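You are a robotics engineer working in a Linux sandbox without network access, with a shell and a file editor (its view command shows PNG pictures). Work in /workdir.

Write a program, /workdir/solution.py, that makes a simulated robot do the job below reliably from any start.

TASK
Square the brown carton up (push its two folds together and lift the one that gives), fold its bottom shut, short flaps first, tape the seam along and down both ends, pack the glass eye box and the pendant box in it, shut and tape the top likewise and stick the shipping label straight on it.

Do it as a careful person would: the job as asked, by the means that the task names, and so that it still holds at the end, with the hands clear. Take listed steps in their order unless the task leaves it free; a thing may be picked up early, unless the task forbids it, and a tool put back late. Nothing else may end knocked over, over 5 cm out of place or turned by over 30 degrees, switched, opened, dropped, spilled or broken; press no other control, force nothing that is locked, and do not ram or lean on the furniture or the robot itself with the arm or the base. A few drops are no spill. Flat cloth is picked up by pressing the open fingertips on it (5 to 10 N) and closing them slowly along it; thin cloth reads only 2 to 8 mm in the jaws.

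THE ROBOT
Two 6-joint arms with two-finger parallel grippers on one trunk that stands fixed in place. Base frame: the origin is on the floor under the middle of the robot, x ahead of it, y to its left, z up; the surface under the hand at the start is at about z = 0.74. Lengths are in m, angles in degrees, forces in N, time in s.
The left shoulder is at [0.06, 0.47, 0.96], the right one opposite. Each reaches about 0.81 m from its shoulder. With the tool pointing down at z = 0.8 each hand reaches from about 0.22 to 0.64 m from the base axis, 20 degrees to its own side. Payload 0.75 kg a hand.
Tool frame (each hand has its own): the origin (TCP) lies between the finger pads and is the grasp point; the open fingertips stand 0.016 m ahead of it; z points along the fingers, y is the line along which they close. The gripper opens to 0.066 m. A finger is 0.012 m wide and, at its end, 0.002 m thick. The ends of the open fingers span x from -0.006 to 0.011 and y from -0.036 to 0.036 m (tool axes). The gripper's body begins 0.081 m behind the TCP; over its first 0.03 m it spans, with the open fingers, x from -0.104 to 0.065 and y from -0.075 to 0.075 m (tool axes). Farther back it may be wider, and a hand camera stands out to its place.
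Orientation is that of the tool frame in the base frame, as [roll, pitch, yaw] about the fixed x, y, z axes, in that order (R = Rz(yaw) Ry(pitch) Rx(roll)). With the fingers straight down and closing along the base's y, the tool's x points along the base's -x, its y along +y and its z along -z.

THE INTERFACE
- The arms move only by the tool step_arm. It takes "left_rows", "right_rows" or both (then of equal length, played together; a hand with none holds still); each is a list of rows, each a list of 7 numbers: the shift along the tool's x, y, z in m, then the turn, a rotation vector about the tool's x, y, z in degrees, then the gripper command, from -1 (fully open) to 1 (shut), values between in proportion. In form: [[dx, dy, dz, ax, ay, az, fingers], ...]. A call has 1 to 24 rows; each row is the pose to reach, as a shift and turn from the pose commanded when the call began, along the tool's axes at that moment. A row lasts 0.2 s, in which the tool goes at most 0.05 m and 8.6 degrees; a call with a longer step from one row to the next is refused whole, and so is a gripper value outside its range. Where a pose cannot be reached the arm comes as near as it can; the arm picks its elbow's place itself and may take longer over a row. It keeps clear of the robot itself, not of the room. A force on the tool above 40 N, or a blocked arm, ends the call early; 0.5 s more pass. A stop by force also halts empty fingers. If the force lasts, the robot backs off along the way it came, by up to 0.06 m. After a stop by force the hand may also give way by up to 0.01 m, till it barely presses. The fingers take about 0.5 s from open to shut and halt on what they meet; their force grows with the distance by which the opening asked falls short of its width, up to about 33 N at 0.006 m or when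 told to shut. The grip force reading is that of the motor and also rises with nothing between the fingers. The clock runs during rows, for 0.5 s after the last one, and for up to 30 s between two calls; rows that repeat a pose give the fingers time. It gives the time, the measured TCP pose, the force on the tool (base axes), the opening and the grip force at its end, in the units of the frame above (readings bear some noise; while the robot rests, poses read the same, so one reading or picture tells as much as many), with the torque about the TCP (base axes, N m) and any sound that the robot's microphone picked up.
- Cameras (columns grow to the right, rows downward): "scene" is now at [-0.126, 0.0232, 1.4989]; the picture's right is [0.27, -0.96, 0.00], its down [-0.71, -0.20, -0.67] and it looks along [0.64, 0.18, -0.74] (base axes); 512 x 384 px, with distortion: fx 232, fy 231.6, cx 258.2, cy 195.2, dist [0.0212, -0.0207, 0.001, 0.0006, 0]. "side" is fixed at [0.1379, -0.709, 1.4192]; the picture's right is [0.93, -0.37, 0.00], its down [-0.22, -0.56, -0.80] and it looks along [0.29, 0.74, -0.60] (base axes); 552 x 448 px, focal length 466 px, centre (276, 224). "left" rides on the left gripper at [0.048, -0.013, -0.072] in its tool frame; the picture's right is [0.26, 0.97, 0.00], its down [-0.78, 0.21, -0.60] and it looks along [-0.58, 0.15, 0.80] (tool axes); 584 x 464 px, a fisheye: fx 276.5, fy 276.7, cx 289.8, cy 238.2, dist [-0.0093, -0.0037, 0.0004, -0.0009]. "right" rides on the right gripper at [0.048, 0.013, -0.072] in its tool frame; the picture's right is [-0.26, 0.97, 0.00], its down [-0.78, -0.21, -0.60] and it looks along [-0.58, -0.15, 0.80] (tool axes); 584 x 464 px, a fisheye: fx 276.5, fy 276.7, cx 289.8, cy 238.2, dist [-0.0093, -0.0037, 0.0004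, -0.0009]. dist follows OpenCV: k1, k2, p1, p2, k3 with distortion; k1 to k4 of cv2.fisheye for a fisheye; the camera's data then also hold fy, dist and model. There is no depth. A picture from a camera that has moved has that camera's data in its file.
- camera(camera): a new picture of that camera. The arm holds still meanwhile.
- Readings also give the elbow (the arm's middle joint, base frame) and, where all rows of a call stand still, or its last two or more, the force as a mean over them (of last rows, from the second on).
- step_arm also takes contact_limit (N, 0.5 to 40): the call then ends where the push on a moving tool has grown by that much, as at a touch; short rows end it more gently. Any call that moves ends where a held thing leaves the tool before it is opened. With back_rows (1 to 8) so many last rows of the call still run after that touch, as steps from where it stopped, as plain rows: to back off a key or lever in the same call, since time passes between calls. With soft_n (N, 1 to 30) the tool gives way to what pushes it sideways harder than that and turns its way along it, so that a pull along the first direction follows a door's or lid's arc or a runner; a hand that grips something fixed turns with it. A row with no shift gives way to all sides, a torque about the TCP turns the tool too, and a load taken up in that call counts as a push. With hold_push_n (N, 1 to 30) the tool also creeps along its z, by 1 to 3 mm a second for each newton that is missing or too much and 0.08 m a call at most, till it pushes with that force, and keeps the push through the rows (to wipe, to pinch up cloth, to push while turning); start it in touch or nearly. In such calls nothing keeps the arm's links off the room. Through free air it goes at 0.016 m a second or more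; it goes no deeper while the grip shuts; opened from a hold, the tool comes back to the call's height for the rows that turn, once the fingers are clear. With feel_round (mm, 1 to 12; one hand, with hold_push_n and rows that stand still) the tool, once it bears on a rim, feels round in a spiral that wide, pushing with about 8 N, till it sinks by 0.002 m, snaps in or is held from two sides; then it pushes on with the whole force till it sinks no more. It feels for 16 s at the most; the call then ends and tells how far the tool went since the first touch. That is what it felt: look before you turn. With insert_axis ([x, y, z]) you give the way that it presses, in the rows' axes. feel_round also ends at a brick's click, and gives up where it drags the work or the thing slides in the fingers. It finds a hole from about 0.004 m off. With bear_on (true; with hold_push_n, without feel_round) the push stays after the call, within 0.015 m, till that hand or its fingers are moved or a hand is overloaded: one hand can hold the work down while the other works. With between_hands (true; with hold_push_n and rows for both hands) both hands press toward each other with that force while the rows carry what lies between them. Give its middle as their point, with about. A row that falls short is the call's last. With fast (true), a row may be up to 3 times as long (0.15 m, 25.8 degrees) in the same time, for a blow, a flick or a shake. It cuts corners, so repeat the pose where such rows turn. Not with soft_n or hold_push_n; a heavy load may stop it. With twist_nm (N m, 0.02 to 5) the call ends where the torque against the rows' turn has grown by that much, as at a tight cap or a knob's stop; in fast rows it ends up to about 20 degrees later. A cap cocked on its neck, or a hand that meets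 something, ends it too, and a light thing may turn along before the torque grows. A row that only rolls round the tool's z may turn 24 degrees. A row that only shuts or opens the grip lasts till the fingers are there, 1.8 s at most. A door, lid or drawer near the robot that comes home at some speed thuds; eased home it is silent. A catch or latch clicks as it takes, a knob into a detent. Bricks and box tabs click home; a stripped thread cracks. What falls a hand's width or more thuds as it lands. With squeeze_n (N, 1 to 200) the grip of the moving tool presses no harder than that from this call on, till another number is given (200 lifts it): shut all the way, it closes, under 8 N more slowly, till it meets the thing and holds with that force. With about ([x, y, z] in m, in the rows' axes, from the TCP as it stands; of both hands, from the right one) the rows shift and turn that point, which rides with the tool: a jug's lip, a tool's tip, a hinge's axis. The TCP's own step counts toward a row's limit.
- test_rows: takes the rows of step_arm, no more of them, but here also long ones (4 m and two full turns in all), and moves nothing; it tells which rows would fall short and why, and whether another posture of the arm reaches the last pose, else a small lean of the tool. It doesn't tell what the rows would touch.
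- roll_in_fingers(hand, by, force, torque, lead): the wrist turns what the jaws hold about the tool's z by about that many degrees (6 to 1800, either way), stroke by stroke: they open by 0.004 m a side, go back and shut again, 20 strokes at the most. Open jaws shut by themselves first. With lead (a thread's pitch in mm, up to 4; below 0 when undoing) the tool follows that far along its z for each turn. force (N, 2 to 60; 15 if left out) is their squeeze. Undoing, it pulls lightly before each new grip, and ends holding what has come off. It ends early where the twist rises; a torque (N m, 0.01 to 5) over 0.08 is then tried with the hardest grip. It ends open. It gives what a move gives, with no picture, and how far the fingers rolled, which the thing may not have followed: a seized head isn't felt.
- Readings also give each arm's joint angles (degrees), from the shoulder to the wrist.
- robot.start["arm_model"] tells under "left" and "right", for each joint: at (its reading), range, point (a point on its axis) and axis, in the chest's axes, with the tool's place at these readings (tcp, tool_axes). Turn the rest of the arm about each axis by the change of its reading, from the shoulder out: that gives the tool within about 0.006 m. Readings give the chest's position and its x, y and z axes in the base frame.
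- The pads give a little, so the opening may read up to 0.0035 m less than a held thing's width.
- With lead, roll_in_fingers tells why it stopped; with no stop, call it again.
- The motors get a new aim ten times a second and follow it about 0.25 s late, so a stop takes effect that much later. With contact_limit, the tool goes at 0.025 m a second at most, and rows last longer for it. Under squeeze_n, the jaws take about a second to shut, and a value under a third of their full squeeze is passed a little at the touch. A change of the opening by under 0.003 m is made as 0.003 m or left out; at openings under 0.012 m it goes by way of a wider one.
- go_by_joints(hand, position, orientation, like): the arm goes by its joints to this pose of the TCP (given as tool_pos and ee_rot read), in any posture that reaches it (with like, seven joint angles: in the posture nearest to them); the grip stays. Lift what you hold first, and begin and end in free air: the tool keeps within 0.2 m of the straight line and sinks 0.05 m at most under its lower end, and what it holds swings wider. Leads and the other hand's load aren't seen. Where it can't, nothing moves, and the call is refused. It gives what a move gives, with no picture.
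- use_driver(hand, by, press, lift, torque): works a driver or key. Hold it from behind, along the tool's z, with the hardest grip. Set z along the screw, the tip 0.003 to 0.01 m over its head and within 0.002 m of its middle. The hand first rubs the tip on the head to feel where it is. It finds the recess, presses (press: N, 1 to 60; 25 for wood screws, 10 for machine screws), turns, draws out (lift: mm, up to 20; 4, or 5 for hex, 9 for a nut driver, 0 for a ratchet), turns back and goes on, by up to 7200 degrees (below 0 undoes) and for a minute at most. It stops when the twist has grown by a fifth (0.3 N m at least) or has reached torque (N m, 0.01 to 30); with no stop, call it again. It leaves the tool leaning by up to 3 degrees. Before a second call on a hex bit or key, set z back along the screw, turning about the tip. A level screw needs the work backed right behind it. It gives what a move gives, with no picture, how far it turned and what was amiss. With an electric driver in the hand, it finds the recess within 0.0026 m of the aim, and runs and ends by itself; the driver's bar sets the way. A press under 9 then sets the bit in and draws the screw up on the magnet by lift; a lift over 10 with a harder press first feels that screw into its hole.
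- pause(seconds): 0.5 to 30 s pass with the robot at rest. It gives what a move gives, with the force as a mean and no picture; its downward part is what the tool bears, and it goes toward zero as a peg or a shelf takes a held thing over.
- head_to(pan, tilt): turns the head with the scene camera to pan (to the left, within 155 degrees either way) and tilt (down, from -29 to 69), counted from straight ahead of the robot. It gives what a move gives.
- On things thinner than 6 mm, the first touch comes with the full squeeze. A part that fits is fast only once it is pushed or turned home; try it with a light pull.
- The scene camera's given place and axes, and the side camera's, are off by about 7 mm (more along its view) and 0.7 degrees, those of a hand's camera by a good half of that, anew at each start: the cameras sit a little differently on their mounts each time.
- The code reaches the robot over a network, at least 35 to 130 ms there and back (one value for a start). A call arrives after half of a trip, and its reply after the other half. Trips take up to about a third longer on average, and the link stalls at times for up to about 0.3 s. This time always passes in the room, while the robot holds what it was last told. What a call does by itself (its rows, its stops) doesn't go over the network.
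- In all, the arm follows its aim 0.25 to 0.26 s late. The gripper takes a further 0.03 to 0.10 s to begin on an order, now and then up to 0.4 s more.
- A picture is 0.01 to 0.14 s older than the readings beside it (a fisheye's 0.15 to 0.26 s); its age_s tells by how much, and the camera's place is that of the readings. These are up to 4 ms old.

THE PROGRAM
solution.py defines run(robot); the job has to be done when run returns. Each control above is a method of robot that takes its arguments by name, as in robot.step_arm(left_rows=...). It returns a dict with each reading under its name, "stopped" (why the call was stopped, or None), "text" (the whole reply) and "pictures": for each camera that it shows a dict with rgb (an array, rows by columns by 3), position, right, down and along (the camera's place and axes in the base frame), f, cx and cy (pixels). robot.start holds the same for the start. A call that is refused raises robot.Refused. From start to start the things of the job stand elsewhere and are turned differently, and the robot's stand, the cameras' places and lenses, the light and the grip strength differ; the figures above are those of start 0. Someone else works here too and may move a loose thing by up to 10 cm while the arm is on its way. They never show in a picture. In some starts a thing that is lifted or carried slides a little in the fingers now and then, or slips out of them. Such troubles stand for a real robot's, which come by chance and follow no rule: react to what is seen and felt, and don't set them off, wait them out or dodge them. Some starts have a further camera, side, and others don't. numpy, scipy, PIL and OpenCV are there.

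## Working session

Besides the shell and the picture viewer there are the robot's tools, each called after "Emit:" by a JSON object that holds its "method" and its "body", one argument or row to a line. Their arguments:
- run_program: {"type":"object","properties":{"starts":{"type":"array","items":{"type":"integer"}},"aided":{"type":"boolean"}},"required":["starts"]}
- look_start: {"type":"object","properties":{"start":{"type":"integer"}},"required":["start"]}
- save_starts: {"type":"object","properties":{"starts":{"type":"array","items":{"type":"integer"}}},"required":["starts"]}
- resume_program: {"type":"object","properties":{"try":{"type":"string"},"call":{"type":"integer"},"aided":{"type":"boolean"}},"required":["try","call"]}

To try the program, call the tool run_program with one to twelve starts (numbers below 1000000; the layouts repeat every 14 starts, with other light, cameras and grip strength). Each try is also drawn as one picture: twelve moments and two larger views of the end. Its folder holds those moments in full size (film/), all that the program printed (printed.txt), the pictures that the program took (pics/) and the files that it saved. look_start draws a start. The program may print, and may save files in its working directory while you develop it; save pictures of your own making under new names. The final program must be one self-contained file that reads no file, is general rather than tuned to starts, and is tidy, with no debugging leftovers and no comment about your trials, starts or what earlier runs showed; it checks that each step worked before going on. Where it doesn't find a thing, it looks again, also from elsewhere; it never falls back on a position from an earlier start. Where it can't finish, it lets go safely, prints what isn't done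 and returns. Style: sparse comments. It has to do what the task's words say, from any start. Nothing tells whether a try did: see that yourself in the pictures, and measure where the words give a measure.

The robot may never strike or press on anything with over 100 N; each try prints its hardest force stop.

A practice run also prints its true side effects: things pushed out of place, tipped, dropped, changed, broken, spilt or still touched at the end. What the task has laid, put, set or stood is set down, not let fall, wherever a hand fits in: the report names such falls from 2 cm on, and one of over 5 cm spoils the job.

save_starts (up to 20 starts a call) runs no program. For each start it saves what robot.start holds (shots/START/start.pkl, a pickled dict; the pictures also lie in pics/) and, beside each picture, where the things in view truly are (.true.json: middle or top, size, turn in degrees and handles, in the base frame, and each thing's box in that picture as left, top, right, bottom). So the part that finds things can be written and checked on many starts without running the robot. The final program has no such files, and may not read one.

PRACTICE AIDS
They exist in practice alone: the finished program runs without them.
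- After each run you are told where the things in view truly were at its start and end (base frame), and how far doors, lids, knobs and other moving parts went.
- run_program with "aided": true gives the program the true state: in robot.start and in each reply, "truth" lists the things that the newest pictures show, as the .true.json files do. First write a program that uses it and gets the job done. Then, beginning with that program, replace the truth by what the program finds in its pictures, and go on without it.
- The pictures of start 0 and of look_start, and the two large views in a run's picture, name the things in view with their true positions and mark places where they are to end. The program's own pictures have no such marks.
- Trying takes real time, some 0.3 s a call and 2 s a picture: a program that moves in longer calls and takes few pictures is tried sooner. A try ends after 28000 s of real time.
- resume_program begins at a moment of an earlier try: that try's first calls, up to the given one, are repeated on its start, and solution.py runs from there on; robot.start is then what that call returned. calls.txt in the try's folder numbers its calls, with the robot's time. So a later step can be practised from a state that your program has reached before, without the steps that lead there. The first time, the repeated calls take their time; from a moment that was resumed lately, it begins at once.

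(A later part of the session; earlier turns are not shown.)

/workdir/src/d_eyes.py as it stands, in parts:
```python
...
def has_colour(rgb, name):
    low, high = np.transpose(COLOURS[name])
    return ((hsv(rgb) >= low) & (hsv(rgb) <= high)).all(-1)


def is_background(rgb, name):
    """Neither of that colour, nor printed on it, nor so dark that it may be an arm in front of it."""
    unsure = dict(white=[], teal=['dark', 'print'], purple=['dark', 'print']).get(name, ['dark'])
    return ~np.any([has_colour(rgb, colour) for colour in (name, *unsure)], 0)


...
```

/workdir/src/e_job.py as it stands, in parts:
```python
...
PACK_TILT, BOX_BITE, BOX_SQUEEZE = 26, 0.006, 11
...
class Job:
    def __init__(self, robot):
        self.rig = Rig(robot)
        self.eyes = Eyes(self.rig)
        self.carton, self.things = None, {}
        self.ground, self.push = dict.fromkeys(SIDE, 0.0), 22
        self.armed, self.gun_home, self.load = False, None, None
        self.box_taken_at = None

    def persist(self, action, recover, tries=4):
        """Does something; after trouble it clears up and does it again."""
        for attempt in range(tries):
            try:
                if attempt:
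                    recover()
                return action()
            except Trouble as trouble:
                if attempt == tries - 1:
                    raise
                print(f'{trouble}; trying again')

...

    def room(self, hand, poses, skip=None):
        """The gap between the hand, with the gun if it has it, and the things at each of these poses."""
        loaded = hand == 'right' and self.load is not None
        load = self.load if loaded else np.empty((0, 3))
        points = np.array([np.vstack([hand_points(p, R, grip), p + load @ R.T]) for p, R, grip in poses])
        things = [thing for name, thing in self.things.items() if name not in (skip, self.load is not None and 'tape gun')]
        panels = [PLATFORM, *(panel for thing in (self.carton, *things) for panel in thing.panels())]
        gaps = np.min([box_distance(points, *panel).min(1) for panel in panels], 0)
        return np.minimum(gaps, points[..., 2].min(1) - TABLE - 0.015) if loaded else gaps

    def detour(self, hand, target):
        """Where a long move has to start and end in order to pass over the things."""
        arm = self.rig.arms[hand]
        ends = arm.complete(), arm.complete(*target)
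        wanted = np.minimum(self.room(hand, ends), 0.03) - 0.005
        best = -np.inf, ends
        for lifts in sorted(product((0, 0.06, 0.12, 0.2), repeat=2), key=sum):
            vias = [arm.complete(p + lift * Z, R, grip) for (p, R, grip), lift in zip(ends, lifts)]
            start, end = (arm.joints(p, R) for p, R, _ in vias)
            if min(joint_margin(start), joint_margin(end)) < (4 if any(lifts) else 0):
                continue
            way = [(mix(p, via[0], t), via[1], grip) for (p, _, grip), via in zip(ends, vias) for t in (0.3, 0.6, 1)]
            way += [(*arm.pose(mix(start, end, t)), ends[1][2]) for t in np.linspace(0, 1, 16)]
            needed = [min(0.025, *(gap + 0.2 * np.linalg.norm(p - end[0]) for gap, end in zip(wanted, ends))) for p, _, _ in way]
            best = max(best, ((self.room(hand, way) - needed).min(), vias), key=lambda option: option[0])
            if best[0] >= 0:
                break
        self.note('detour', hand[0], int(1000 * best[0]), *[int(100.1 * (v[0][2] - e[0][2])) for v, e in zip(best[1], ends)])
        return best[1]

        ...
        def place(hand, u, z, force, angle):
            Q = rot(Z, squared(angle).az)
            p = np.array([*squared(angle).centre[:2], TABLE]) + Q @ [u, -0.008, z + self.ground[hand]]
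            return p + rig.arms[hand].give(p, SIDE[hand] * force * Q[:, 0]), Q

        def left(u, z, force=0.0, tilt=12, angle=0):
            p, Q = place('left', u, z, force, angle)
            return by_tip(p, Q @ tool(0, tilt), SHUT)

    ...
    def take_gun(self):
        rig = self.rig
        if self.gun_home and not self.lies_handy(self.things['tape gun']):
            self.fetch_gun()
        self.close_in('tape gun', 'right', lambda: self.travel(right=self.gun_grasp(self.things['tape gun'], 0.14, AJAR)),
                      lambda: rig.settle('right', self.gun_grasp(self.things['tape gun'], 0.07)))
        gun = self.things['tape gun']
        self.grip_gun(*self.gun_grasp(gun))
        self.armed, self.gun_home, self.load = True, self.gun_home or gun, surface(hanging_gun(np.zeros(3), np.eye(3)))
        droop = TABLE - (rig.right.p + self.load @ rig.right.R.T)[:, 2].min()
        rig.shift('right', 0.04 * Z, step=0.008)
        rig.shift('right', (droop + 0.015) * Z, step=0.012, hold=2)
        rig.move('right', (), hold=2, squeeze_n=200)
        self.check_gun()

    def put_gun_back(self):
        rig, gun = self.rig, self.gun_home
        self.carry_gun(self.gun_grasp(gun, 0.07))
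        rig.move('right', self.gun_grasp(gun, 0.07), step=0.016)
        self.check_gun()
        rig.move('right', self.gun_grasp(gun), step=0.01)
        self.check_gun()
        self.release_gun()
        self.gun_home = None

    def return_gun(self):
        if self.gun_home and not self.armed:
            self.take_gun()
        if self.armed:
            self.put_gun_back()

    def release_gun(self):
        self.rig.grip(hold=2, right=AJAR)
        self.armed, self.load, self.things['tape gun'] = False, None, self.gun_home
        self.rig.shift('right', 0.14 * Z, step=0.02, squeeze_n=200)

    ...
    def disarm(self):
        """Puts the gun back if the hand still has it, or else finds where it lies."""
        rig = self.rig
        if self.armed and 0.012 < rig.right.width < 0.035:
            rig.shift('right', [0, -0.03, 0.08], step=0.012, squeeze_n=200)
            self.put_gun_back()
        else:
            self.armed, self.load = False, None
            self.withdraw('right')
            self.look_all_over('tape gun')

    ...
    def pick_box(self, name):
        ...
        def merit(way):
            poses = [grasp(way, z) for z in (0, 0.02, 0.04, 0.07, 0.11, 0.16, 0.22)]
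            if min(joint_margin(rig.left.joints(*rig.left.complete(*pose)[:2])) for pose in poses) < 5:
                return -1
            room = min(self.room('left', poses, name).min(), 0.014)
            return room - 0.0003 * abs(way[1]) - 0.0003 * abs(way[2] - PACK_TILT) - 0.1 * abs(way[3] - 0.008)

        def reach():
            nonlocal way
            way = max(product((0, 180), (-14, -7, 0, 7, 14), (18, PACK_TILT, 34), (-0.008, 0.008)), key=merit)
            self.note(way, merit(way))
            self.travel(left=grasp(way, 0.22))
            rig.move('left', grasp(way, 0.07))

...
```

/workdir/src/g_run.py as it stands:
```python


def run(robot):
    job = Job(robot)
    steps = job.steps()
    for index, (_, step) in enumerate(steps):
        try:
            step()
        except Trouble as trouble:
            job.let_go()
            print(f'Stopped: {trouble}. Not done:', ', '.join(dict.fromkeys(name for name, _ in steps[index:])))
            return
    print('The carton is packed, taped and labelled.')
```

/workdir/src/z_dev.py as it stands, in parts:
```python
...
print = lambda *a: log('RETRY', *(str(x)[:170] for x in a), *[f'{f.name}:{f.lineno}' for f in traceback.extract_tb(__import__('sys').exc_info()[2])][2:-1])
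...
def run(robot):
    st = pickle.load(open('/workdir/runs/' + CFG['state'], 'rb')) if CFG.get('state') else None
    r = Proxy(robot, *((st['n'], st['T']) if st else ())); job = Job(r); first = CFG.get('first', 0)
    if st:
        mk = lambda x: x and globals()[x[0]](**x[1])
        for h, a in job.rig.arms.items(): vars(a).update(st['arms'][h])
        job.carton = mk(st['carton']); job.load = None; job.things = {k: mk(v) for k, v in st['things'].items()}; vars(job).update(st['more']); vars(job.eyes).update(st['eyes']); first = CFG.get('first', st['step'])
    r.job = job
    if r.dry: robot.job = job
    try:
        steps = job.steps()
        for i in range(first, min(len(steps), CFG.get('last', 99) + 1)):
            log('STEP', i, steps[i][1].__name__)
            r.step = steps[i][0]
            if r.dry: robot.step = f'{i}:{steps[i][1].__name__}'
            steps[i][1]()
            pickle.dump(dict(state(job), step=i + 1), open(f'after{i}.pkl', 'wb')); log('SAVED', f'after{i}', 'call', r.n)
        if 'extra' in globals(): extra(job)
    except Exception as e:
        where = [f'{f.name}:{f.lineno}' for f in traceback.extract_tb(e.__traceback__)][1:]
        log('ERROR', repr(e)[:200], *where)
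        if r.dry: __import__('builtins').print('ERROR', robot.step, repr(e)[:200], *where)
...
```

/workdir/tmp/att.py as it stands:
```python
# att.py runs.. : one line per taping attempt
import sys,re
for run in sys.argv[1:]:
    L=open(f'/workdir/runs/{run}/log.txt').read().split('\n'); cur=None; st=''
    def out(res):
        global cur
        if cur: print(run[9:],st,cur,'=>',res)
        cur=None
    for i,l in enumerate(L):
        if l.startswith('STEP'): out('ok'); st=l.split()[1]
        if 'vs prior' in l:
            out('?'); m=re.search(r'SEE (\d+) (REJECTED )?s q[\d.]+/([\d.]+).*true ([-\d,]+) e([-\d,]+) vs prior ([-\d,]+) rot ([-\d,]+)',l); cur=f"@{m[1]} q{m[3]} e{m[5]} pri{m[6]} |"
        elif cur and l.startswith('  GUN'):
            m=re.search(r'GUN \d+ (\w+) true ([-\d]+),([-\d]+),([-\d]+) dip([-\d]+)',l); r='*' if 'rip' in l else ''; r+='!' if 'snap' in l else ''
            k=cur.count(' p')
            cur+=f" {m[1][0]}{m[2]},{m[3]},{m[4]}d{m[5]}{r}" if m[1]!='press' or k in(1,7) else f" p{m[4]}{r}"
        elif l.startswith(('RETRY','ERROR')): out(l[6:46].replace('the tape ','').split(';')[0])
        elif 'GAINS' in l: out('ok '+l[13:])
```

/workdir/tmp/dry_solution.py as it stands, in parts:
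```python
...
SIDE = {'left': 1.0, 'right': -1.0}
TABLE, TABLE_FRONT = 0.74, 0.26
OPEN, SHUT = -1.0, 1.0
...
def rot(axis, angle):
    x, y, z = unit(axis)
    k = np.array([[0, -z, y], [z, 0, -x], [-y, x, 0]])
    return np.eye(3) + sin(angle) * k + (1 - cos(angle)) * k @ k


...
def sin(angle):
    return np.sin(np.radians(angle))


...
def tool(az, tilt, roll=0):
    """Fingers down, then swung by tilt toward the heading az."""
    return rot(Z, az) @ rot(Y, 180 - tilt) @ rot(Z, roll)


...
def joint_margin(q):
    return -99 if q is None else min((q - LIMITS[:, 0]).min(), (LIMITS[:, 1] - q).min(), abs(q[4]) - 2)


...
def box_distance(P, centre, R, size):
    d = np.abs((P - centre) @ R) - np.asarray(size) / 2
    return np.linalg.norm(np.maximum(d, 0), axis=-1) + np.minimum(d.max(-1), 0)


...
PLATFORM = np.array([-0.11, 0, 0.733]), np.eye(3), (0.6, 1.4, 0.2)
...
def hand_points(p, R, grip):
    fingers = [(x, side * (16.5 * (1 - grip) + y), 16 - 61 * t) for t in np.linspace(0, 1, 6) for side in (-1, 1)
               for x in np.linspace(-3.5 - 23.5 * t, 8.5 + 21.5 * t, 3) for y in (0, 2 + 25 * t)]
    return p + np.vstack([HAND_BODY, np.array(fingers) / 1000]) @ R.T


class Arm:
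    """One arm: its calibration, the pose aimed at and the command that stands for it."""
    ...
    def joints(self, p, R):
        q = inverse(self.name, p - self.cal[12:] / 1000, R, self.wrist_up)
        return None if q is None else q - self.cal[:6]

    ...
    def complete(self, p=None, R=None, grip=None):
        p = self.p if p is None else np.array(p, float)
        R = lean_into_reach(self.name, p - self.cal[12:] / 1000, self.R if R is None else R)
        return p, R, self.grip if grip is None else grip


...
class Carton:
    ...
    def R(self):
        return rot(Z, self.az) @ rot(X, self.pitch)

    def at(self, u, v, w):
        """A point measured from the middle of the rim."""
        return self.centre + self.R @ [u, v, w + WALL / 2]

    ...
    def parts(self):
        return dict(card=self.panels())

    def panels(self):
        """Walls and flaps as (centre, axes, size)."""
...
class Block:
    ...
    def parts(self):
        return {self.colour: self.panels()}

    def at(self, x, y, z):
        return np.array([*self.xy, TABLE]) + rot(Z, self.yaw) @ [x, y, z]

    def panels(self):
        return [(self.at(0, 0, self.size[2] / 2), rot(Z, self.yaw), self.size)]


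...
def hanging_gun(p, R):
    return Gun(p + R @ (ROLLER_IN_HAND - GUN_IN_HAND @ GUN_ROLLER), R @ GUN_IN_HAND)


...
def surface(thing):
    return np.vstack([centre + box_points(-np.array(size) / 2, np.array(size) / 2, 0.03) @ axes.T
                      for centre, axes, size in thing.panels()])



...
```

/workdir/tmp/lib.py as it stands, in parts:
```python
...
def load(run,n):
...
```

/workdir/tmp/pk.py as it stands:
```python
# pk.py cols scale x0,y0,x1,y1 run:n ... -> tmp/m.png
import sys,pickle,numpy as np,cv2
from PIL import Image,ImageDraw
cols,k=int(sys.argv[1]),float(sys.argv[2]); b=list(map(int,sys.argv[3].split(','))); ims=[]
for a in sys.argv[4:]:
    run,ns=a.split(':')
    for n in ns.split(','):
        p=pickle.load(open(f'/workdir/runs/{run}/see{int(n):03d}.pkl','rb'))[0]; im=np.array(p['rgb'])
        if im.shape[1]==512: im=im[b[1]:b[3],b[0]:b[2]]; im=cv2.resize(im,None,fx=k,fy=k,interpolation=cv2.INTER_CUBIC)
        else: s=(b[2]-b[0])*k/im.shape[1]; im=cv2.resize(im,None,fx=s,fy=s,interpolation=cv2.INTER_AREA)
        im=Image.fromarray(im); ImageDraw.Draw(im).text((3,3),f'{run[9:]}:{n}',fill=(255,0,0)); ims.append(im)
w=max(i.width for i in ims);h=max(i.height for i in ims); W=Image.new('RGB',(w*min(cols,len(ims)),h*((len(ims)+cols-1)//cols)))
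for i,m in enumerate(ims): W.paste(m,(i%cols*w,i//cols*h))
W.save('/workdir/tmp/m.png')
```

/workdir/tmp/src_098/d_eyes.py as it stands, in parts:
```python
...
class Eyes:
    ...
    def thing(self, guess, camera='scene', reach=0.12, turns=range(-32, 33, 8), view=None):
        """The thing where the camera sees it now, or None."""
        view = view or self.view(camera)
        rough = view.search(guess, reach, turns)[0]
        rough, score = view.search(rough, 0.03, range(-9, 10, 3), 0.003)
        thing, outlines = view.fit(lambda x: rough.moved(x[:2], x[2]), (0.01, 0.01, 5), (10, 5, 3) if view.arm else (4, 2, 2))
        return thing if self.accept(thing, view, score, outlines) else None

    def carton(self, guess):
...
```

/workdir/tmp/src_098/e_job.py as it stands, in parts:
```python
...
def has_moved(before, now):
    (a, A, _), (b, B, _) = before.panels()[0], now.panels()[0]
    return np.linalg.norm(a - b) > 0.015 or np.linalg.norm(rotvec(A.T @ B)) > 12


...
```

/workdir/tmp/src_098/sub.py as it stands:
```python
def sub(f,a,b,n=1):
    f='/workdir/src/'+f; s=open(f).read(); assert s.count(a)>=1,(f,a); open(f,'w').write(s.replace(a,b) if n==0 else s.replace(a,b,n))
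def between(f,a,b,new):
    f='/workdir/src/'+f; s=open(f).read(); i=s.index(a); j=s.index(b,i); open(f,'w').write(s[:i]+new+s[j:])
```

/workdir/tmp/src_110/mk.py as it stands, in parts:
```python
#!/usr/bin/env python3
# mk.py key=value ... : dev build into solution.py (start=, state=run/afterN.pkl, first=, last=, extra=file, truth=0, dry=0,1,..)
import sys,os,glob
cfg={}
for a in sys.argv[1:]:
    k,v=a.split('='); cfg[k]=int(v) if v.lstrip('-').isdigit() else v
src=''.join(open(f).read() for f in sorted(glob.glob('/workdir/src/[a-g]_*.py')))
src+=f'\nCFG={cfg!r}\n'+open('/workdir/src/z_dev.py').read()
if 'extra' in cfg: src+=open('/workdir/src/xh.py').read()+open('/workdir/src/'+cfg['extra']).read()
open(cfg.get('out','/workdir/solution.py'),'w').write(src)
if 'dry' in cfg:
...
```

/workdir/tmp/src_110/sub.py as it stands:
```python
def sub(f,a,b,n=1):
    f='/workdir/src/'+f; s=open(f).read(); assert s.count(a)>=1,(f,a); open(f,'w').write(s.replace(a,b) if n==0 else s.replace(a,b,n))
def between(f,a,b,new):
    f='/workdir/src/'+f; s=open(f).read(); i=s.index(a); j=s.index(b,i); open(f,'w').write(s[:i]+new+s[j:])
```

```bash
cd /workdir; ./errs 113; grep -H RETRY runs/113_*/log.txt | sed 's/runs.113_start//; s/log.txt:RETRY//; s/the commanded pose is now the measured one//; s/trying again//' | cut -c1-170; python3 tmp/att.py 113_start{32,35,37,38,39,40} | cut -c1-175
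```

```text
113_start32 18 stick_label 
113_start35 18 stick_label 
113_start37 9 <lambda> ('the glass eye box does not stay put') <lambda>:1952 pack:1850 persist:929 attempt:1835 put_box_in:1798 pick_box:1771 close_in:999
113_start38 18 stick_label 
113_start39 18 stick_label 
113_start40 18 stick_label 
37/ the glass eye box does not stay put;  put_box_in:1798 pick_box:1771
37/ the glass eye box does not stay put;  put_box_in:1798 pick_box:1771
37/ the glass eye box does not stay put;  put_box_in:1798 pick_box:1771
37/ the glass eye box does not stay put;  put_box_in:1798 pick_box:1771
39/ the carton did not open; 
39/ stopped in row 2 (left hand): the force on the tool passed its limit at 45 N (the readings are from after the stop); ; trying ag put_box_in:1798 pick_box:1771 close_i
39/ stopped in row 2 (left hand): the force on the tool passed its limit at 46 N (the readings are from after the stop); ; trying ag put_box_in:1798 pick_box:1771 close_i
39/ stopped in row 2 (left hand): the arm was blocked (hand on something outside); ;  put_box_in:1798 pick_box:1773 settle:344 shift:320 move:317 line:313 play:1991
40/ the tape does not cover the seam and the end; 
40/ stopped in row 7 (right hand): the held thing left the tool; ;  put_gun_back:1550 carry_gun:1077 play:1991
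40/ stopped in row 6 (right hand): the held thing left the tool; ;  take_gun:1544 shift:320 move:317 line:313 play:1991
32 5 @211 q0.56 e-6,-3,-3 pri9,0,4 | p119,4,-46d41 p-41 p-39* p-36 p-33 p-18* p119,3,-7d42 h96,-1,27d71 d93,1,13d75* t25,0,13d75* => ok 1.21 1.23 1.24 1.17 1.17
32 7 @316 q0.53 e-6,-1,-3 pri6,0,8 | p120,-1,-42d41* p-35* p-34 p-30 p-25 p-13* p115,-1,5d41 h92,-6,28d71 d90,-5,14d74* t25,-9,13d74* => ok 1.21 1.24 1.25 1.15 1.16
32 14 @573 q0.48 e-4,-3,-3 pri5,1,4 | p120,1,-38d41* p-33* p-29 p-28 p-24 p-8* p114,0,6d41* h93,-6,27d71 d89,-7,13d74* t26,-5,13d74* => ok 1.22 1.23 1.26 1.17 1.17
32 16 @680 q0.55 e-3,0,-5 pri4,4,7 | p120,0,-40d42* p-31 p-29 p-24* p-23 p-8* p112,0,8d41* h90,-6,28d71 d85,-5,14d74 t21,-6,14d74* => ok 1.23 1.24 1.26 1.17 1.17
35 5 @210 q0.63 e-8,-1,-3 pri7,3,4 | p119,0,-41d41* p-39* p-35* p-29 p-27 p-13* p116,-1,5d41* h92,-8,29d71 d89,-6,14d75 t25,-6,14d75* => ok 1.22 1.23 1.24 1.17 1.16
35 7 @316 q0.55 e-8,0,-2 pri6,2,3 | p119,-3,-41d41* p-37* p-34 p-29 p-26 p-10* p113,2,8d40* h93,-8,28d71 d89,-5,13d75 t27,-6,13d75* => ok 1.22 1.23 1.25 1.15 1.14
35 14 @574 q0.56 e-6,2,-3 pri6,4,4 | p120,-2,-40d42* p-33* p-29 p-27 p-23 p-8* p113,3,8d40* h92,-6,26d71 d89,-6,14d74 t27,-5,12d75* => ok 1.23 1.24 1.24 1.16 1.16
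35 16 @679 q0.53 e-6,3,-3 pri5,5,5 | p119,-1,-38d41* p-34 p-30 p-26* p-21 p-9 p112,-2,9d41 h89,-10,28d71 d87,-10,12d75* t23,-7,13d74* => ok 1.22 1.24 1.26 1.16 1.16
37 5 @209 q0.62 e-7,-2,1 pri4,-1,4 | p119,1,-47d42 p-39* p-39* p-35 p-30 p-14* p118,3,-4d42 h99,-3,24d71 d93,-2,14d74* t22,-4,14d74* => ok 1.22 1.23 1.23 1.15 1.14
37 7 @315 q0.60 e-7,-3,1 pri4,0,4 | p120,-4,-42d42* p-37* p-36 p-31 p-26 p-10* p115,-3,7d41* h94,-9,20d71 d86,-4,14d73* t20,-5,14d72* => ok 1.23 1.23 1.22 1.15 1.15
38 5 @213 q0.60 e-10,-10,2 pri3,-4,11 | p120,5,-51d42 p-46 p-42* p-41 p-38* p-22* p119,5,-12d42* h99,-1,19d71 d97,-1,13d74* t26,-4,14d73* => ok 1.22 1.23 1.25 1.18 1.18
38 7 @321 q0.58 e-8,-9,2 pri0,-1,3 | p119,1,-44d41 p-39 p-35* p-33 p-32 p-14* p118,2,-2d41 h100,-8,22d71 d90,-5,14d74* t36,-6,12d74* => ok 1.22 1.23 1.24 1.16 1.16
38 14 @576 q0.51 e-1,-8,-2 pri4,4,7 | p119,1,-40d42* p-36* p-31 p-26 p-24 p-10* p111,3,10d40* h95,-7,24d71 d90,-7,13d74 t24,-5,13d74* => ok 1.22 1.24 1.25 1.19 1.17
38 16 @680 q0.55 e0,-8,-1 pri2,5,6 | p120,0,-43d42* p-37*! p-33 p-30 p-27 p-11* p114,0,6d40* h95,-9,24d71 d90,-8,13d74 t22,-11,12d74* => ok 1.22 1.24 1.26 1.18 1.17
39 5 @235 q0.52 e-2,2,-3 pri1,6,16 | p121,-3,-41d42* p-38* p-35 p-31 p-28 p-14* p118,-1,0d43 h95,0,26d72 d92,0,14d76* t22,0,14d75* => ok 1.22 1.23 1.23 1.18 1.16
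39 7 @343 q0.52 e-2,2,-2 pri0,6,14 | p120,-4,-46d42 p-43* p-38* p-36* p-35 p-19 p118,-1,-8d42 h97,-2,16d71 d87,-2,15d74* t26,-1,13d74* => ok 1.22 1.23 1.25 1.17 1.16
39 14 @661 q0.51 e0,0,-3 pri0,7,18 | p118,5,-40d42* p-39* p-37 p-33 p-31 p-15* p118,3,-3d44 h94,5,22d72 d91,8,14d75* t26,5,13d75* => ok 1.22 1.23 1.26 1.15 1.17
39 16 @768 q0.43 e-5,-2,-1 pri-1,2,-2 | p120,4,-43d41 p-38* p-37 p-32* p-30 p-15* p119,3,-1d42 h92,-3,23d70 d89,-1,13d72* t22,-3,12d72* => ok 1.22 1.24 1.24 1.16 1.16
40 5 @206 q0.55 e2,2,-5 pri8,5,3 | p120,0,-54d44* p-54 p-49 p-47 p-43 p-29* p120,0,-20d46* h96,10,19d73 d91,11,13d76* t26,12,13d76* => ok 1.22 1.22 1.22 1.15 1.15
40 7 @308 q0.59 e2,0,-5 pri6,5,4 | p121,-2,-42d42* p-38* p-36 p-32 p-30 p-15* p114,0,8d41* h93,-8,29d72 d89,-8,13d75 t25,-11,13d75* => ok 1.22 1.0 1.24 1.14 1.15
40 7 @387 q0.53 e2,1,-5 pri7,6,4 | p120,0,-36d42* p-34 p-32 p-30 p-26 p-8* p113,-2,8d42 h90,-7,29d72 d86,-11,13d76* t26,-11,14d75* => ok 1.22 1.22 1.23 1.14 1.14
40 14 @642 q0.52 e4,0,-5 pri6,6,7 | p120,-1,-34d41* p-30 p-29 p-25 p-22 p-7* p112,0,10d41* h90,-5,27d71 d88,-2,12d75* t27,-2,13d75* => stopped in row 7 (right hand): the held 
40 16 @781 q0.52 e2,0,-4 pri5,5,5 | p120,-1,-35d41* p-31 p-29 p-26 p-25 p-10* p112,0,9d41 h90,-4,27d72 d88,-2,12d75* t29,-6,12d75* => ok 1.21 1.24 1.24 1.14 1.14
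```

```bash
cd /workdir; awk '/STEP 9/,0' runs/113_start37/log.txt | grep -v detour | cut -c1-150 | head -12; echo; awk '/STEP 9/,/STEP 10/' runs/113_start39/log.txt | grep -E "SEE|NOTE \(|stopped in|PEEK" | grep -v RETRY| cut -c1-150 | head -24; grep TAPEVIEW runs/113_start40/log.txt | sed -n 2p
```

```text
STEP 9 <lambda>
  NOTE (180, 7, 26, 0.008) 0.0119
422 790s l(259,279,1004) e1,-1,0 r0 F-2,3,-1 w66.1  
423 792s l(259,279,854) e-1,-2,1 r0 F0,-1,1 w66.1  
  SEE 424 REJECTED l q0.00/0.00 
425 793s l(259,279,914) e-1,-1,-2 r1 F0,-1,-2 w66.1  
426 798s l(300,330,1050) e-1,0,1 r0 F3,-1,1 w66.1  
  SEE 427 s q0.50/0.89 teal (257,270,740) y-75 | e-3,2 a-0.4
  NOTE (180, 7, 26, 0.008) 0.0119
428 804s l(258,279,1009) e1,0,0 r0 F-2,3,0 w66.1  
429 806s l(258,279,859) e0,-2,0 r0 F1,0,2 w66.1  
  SEE 430 REJECTED l q0.00/0.00 

  NOTE (0, 0, 26, 0.008) 0.014
  SEE 453 l q0.73/0.47 teal (339,203,740) y64 | e-2,0 a-0.2
  SEE 455 l q0.74/0.42 teal (339,203,740) y64 | e-2,0 a-0.1
  SEE 461 s q0.99/0.96 (372,-62,785) az-89.6 sh91.5 L-20 R-20 F0 K-1 | e2,2,0 a0.4 TRUE sh92 L-20 R-20 F1 K-1 t90
  SEE 464 s q0.73/0.73 (372,-62,785) az-89.6 sh91.6 L-20 R-20 F1 K-1 | e2,2,0 a0.4 TRUE sh92 L-20 R-20 F1 K-1 t90
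  PEEK 475 (370,-64,785) az-90.0 sh92.1 L-20 R-20 F1 K-1  p(-236,70,18)y-8t0 g(43,10,30)y-86t0 s(-282,163,73)y-0t0
  NOTE TAPEVIEW 356
```

```bash
cd /workdir; awk '/STEP 10/,/STEP 11/' runs/113_start39/log.txt | grep -E "SEE|NOTE \(|stopped in|PEEK|e-?[0-9]{2}|,-?[0-9]{2} r" | grep -v RETRY| cut -c1-130 | head -24; python3 tmp/pk.py 4 1.6 150,120,330,300 113_start37:424,427 113_start40:356 $(awk '/STEP 10/,/STEP 11/' runs/113_start39/log.txt | grep -m1 SEE | awk '{print "113_start39:"$2}')
```

```text
  NOTE (0, 0, 26, 0.008) -0.00017922602773362507
  SEE 480 l q0.66/0.51 purple (440,174,740) y82 | e0,2 a0.1
481 866s l(441,182,814) e3,0,17 r3 F-8,6,24 w64.4  
482 867s l(444,179,831) e0,0,0 r0 F1,-2,1 w65.9  stopped in row 2 (left hand): the force on the tool passed its limit at 45 N (the
  SEE 489 s q0.77/0.74 (373,-62,785) az-90.3 sh91.7 L-15 R-20 F2 K-1 | e3,2,0 a0.7 TRUE sh92 L-15 R-20 F1 K-1 t90
  SEE 493 s q0.85/0.77 purple (444,175,740) y82 | e4,3 a-0.3
  NOTE (0, 0, 26, 0.008) -0.00017922602773362507
  SEE 496 l q0.66/0.49 purple (440,173,740) y82 | e0,1 a0.1
497 894s l(441,181,814) e3,-7,13 r2 F-1,-1,18 w65.9  
498 895s l(439,186,803) e5,-12,23 r4 F-3,-3,28 w65.1  
499 896s l(437,191,793) e7,-17,32 r5 F-4,-5,39 w65.1  
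500 897s l(443,174,826) e0,0,0 r0 F-2,2,4 w65.9  stopped in row 2 (left hand): the force on the tool passed its limit at 46 N (the
  SEE 507 s q0.82/0.77 (374,-63,785) az-91.4 sh91.7 L-15 R-19 F2 K-1 | e2,2,0 a0.6 TRUE sh92 L-15 R-20 F1 K-1 t90
  SEE 511 s q0.87/0.78 purple (444,175,740) y82 | e4,3 a-0.3
  NOTE (0, 0, 26, -0.008) 0.0008030144636541915
  SEE 515 l q0.70/0.53 purple (440,172,740) y82 | e0,0 a0.1
  SEE 517 l q0.72/0.45 purple (440,171,740) y82 | e0,-1 a0.0
520 927s l(439,164,774) e7,-17,28 r4 F-3,2,7 w65.9  
521 928s l(448,146,802) e0,0,0 r0 F0,1,2 w65.9  stopped in row 2 (left hand): the arm was blocked (hand on something outside); the
  SEE 528 s q0.82/0.75 (376,-76,785) az-94.5 sh91.9 L-15 R-19 F2 K-1 | e1,3,0 a0.5 TRUE sh92 L-15 R-20 F1 K-1 t90
  SEE 532 s q0.86/0.78 purple (444,175,740) y82 | e4,3 a-0.3
  NOTE (0, 0, 26, -0.008) 0.001070829182271156
  SEE 536 l q0.72/0.54 purple (440,172,740) y82 | e0,0 a0.1
  SEE 540 l q0.73/0.58 purple (440,174,740) y82 | e0,2 a0.2
```

View /workdir/tmp/m.png

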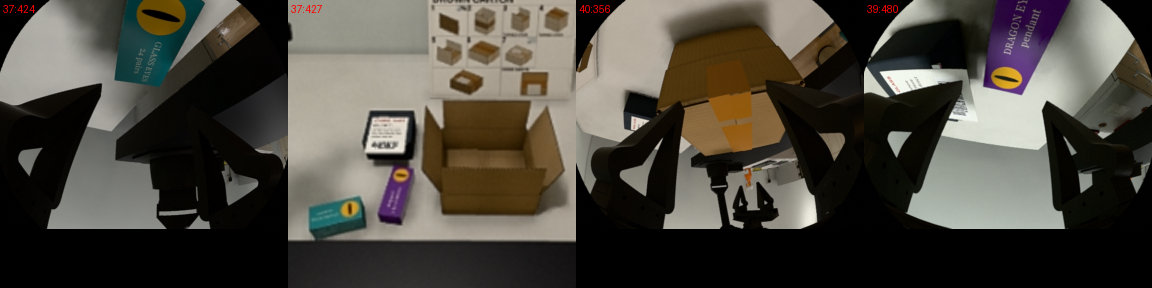

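```bash
cd /workdir/src; python3 - <<'E'
from sub import *
f='d_eyes.py'
between(f,"        over_table = self","        distance = np","""        floor = self.place[0] + rays[..., 0] * (TABLE - self.place[2]) / rays[..., 2] < TABLE_FRONT  # it may be as brown as the card
        maps = {c: np.float32(has_colour(rgb, c) & ~(floor & (c == 'card'))) - is_background(rgb, c) for c in thing.parts()}
""")
E
cd ../tmp; cat >> lib.py <<'E'
def jobat(run,k):
    st=pickle.load(open(f'/workdir/runs/{run}/after{k}.pkl','rb')); job=Job.__new__(Job); job.rig=types.SimpleNamespace(); job.rig.arms={h:Arm(h) for h in SIDE}
    job.rig.left,job.rig.right=job.rig.arms.values(); mk=lambda x:x and globals()[x[0]](**x[1])
    for h,a in job.rig.arms.items(): vars(a).update(st['arms'][h])
    job.carton=mk(st['carton']); job.things={k:mk(v) for k,v in st['things'].items()}; vars(job).update(st['more']); job.load=None; return job
E
cat > t8.py <<'E'
from lib import *
job=jobat('113_start39',9); name='pendant box'; print(job.things[name],job.things['label'])
def grasp(way, lift=0.0):
    box, (flip, lean, tilt, along) = job.things[name], way
    Q = rot(Z, box.yaw + flip) @ rot(X, lean)
    p = box.at(0, 0, box.size[2] - BOX_BITE) + along * Q[:, 0] + 0.004 * sin(lean) * Q[:, 1]
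    return p + lift * Z + min(lift, 0.03) * (Q[:, 2] - Z), Q @ tool(0, tilt), OPEN
for way in product((0,180),(-21,-14,0,14,21),(18,26,34),(-0.008,0.008,0.025)):
    poses=[grasp(way,z) for z in (0,0.02,0.04,0.07,0.11,0.16,0.22)]; P=np.array([hand_points(*q) for q in poses])
    d=[min(box_distance(P,*pn).min() for pn in pp) for pp in (job.carton.panels(),job.things['label'].panels()[:1],job.things['label'].panels()[1:])]
    m=min(joint_margin(job.rig.left.joints(*job.rig.left.complete(*q)[:2])) for q in poses)
    if min(d[:2])>0.002 or way[1]==0 and way[2]==26: print(way,np.round(1000*np.array(d)),round(m))
E
python3 t8.py
```

```text
Block(xy=array([0.44381949, 0.17503169]), yaw=np.float64(81.027124905584), size=(0.13, 0.052, 0.04), colour='purple') Feeder(xy=array([0.53607724, 0.2197532 ]), yaw=np.float64(1.0133623458697176), size=(0.114, 0.092, 0.075), colour=None)
(0, -21, 18, 0.008) [16. 18.  1.] 16
(0, -21, 18, 0.025) [32. 16.  1.] 16
(0, -21, 26, 0.008) [10. 19.  2.] 14
(0, -21, 26, 0.025) [26. 16.  1.] 14
(0, -21, 34, 0.025) [ 4. 15. -0.] 12
(0, -14, 18, 0.008) [13. 14.  1.] 27
(0, -14, 18, 0.025) [30. 11.  1.] 27
(0, -14, 26, 0.008) [ 9. 15.  2.] 23
(0, -14, 26, 0.025) [25. 12. -0.] 23
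(0, -14, 34, 0.025) [ 4. 12.  1.] 21
(0, 0, 18, 0.008) [10.  3.  1.] 24
(0, 0, 26, -0.008) [-1.  6.  3.] 18
(0, 0, 26, 0.008) [ 7.  3. -0.] 20
(0, 0, 26, 0.025) [23.  0. -0.] 22
(180, 0, 26, -0.008) [38. -9. -0.] 33
(180, 0, 26, 0.008) [25. -6. -0.] 32
(180, 0, 26, 0.025) [10. -3. -0.] 31
(180, 14, 18, -0.008) [22.  5.  1.] 22
(180, 14, 18, 0.008) [9. 7. 2.] 22
(180, 14, 26, 0.025) [17.  5.  0.] 23
(180, 14, 34, 0.025) [33.  2.  3.] 27
(180, 21, 18, -0.008) [25.  9.  1.] 12
(180, 21, 18, 0.008) [10. 12.  1.] 12
(180, 21, 26, -0.008) [48.  7.  1.] 16
(180, 21, 26, 0.008) [34.  9.  3.] 15
(180, 21, 26, 0.025) [19. 12.  3.] 14
(180, 21, 34, 0.008) [53.  4.  0.] 23
(180, 21, 34, 0.025) [36.  7.  0.] 22
```

```bash
cd /workdir/src; python3 - <<'E'
from sub import *
f='e_job.py'
between(f,"    def room(self","    def detour(",'''    def gaps(self, hand, poses, skip=None):
        """From each part of the things to the hand, with the gun if it has it, at each of these poses."""
        loaded = hand == 'right' and self.load is not None
        load = self.load if loaded else np.empty((0, 3))
        points = np.array([np.vstack([hand_points(p, R, grip), p + load @ R.T]) for p, R, grip in poses])
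        things = [thing for name, thing in self.things.items() if name not in (skip, self.load is not None and 'tape gun')]
        panels = [PLATFORM, *(panel for thing in (self.carton, *things) for panel in thing.panels())]
        gaps = [box_distance(points, *panel).min(1) for panel in panels]
        return np.array(gaps + [points[..., 2].min(1) - TABLE - 0.015] * loaded)

    def room(self, hand, poses, skip=None):
        return self.gaps(hand, poses, skip).min(0)

''')
between(f,"            room = min(self.room('left'","\n\n        def reach","""            crowding = (np.maximum(0.016 - self.gaps('left', poses, name).min(1), 0) ** 2).sum() / 0.012
            return -crowding - 0.0003 * abs(way[1]) - 0.0003 * abs(way[2] - PACK_TILT) - 0.1 * abs(way[3] - 0.008)""")
sub(f,"self.armed, self.gun_home, self.load = False, None, None","self.armed, self.load = False, None\n        self.gun_home, self.gun_is_out = None, False")
sub(f,"if self.gun_home and not self.lies_handy","if self.gun_is_out and not self.lies_handy")
sub(f,"""        self.armed, self.gun_home, self.load = True, self.gun_home or gun, surface(hanging_gun(np.zeros(3), np.eye(3)))
""","""        if not self.gun_is_out and (self.gun_home is None or has_moved(self.gun_home, gun, 0.03)):
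            self.gun_home = gun
        self.armed, self.gun_is_out, self.load = True, True, surface(hanging_gun(np.zeros(3), np.eye(3)))
""")
sub(f,"""        self.release_gun()
        self.gun_home = None
""","""        self.release_gun()
        self.gun_is_out = False
""")
sub(f,"if self.gun_home and not self.armed:","if self.gun_is_out and not self.armed:")
sub('z_dev.py',"job.load = None; ","")
sub('z_dev.py',"vars(job).update(st['more']);","vars(job).update(st['more']); job.load = None;")
E
cd ..; W=300 ./dr '(9|10):pick_box'; cd src; python3 mk.py
```

```text
[0]  9:pick_box: L glass eye box=-14@434 10:pick_box: L pendant box=-20@470, L label=6@466, 
[1]  9:pick_box: L glass eye box=-16@435 10:pick_box: L pendant box=-13@471, 
[2]  9:pick_box: L glass eye box=-24@435, L platform=10@431 10:pick_box: L pendant box=-19@471 
[3]  9:pick_box: L glass eye box=-14@431 10:pick_box: L pendant box=-12@467, 
[4]  9:pick_box: L glass eye box=-15@435 10:pick_box: L pendant box=-19@471, L label=5@467 
[5]  9:pick_box: L glass eye box=-15@431 10:pick_box: L pendant box=-14@467, 
[6]  9:pick_box: L glass eye box=-15@430 10:pick_box: L pendant box=-14@466, 
[7]  9:pick_box: L glass eye box=-16@434 10:pick_box: L pendant box=-14@470, 
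[8]  9:pick_box: L glass eye box=-24@434 10:pick_box: L pendant box=-17@470, L label=-0@468, 
[9]  9:pick_box: L glass eye box=-25@430 10:pick_box: L pendant box=-14@466, L platform=10@464 
[10]  9:pick_box: L glass eye box=-13@432 10:pick_box: L pendant box=-16@468, L label=0@464, 
[11]  9:pick_box: L glass eye box=-22@433 10:pick_box: L label=0@464, L pendant box=-17@470, 
[12]  9:pick_box: L glass eye box=-14@434 10:pick_box: L pendant box=-17@470, L label=-0@468, 
[13]  9:pick_box: L glass eye box=-18@433, L platform=8@431 10:pick_box: L pendant box=-20@469, L label=0@465 
```

```bash
cd /workdir; cp solution.py tmp/solution_114.py
```

```text
(no output)
```

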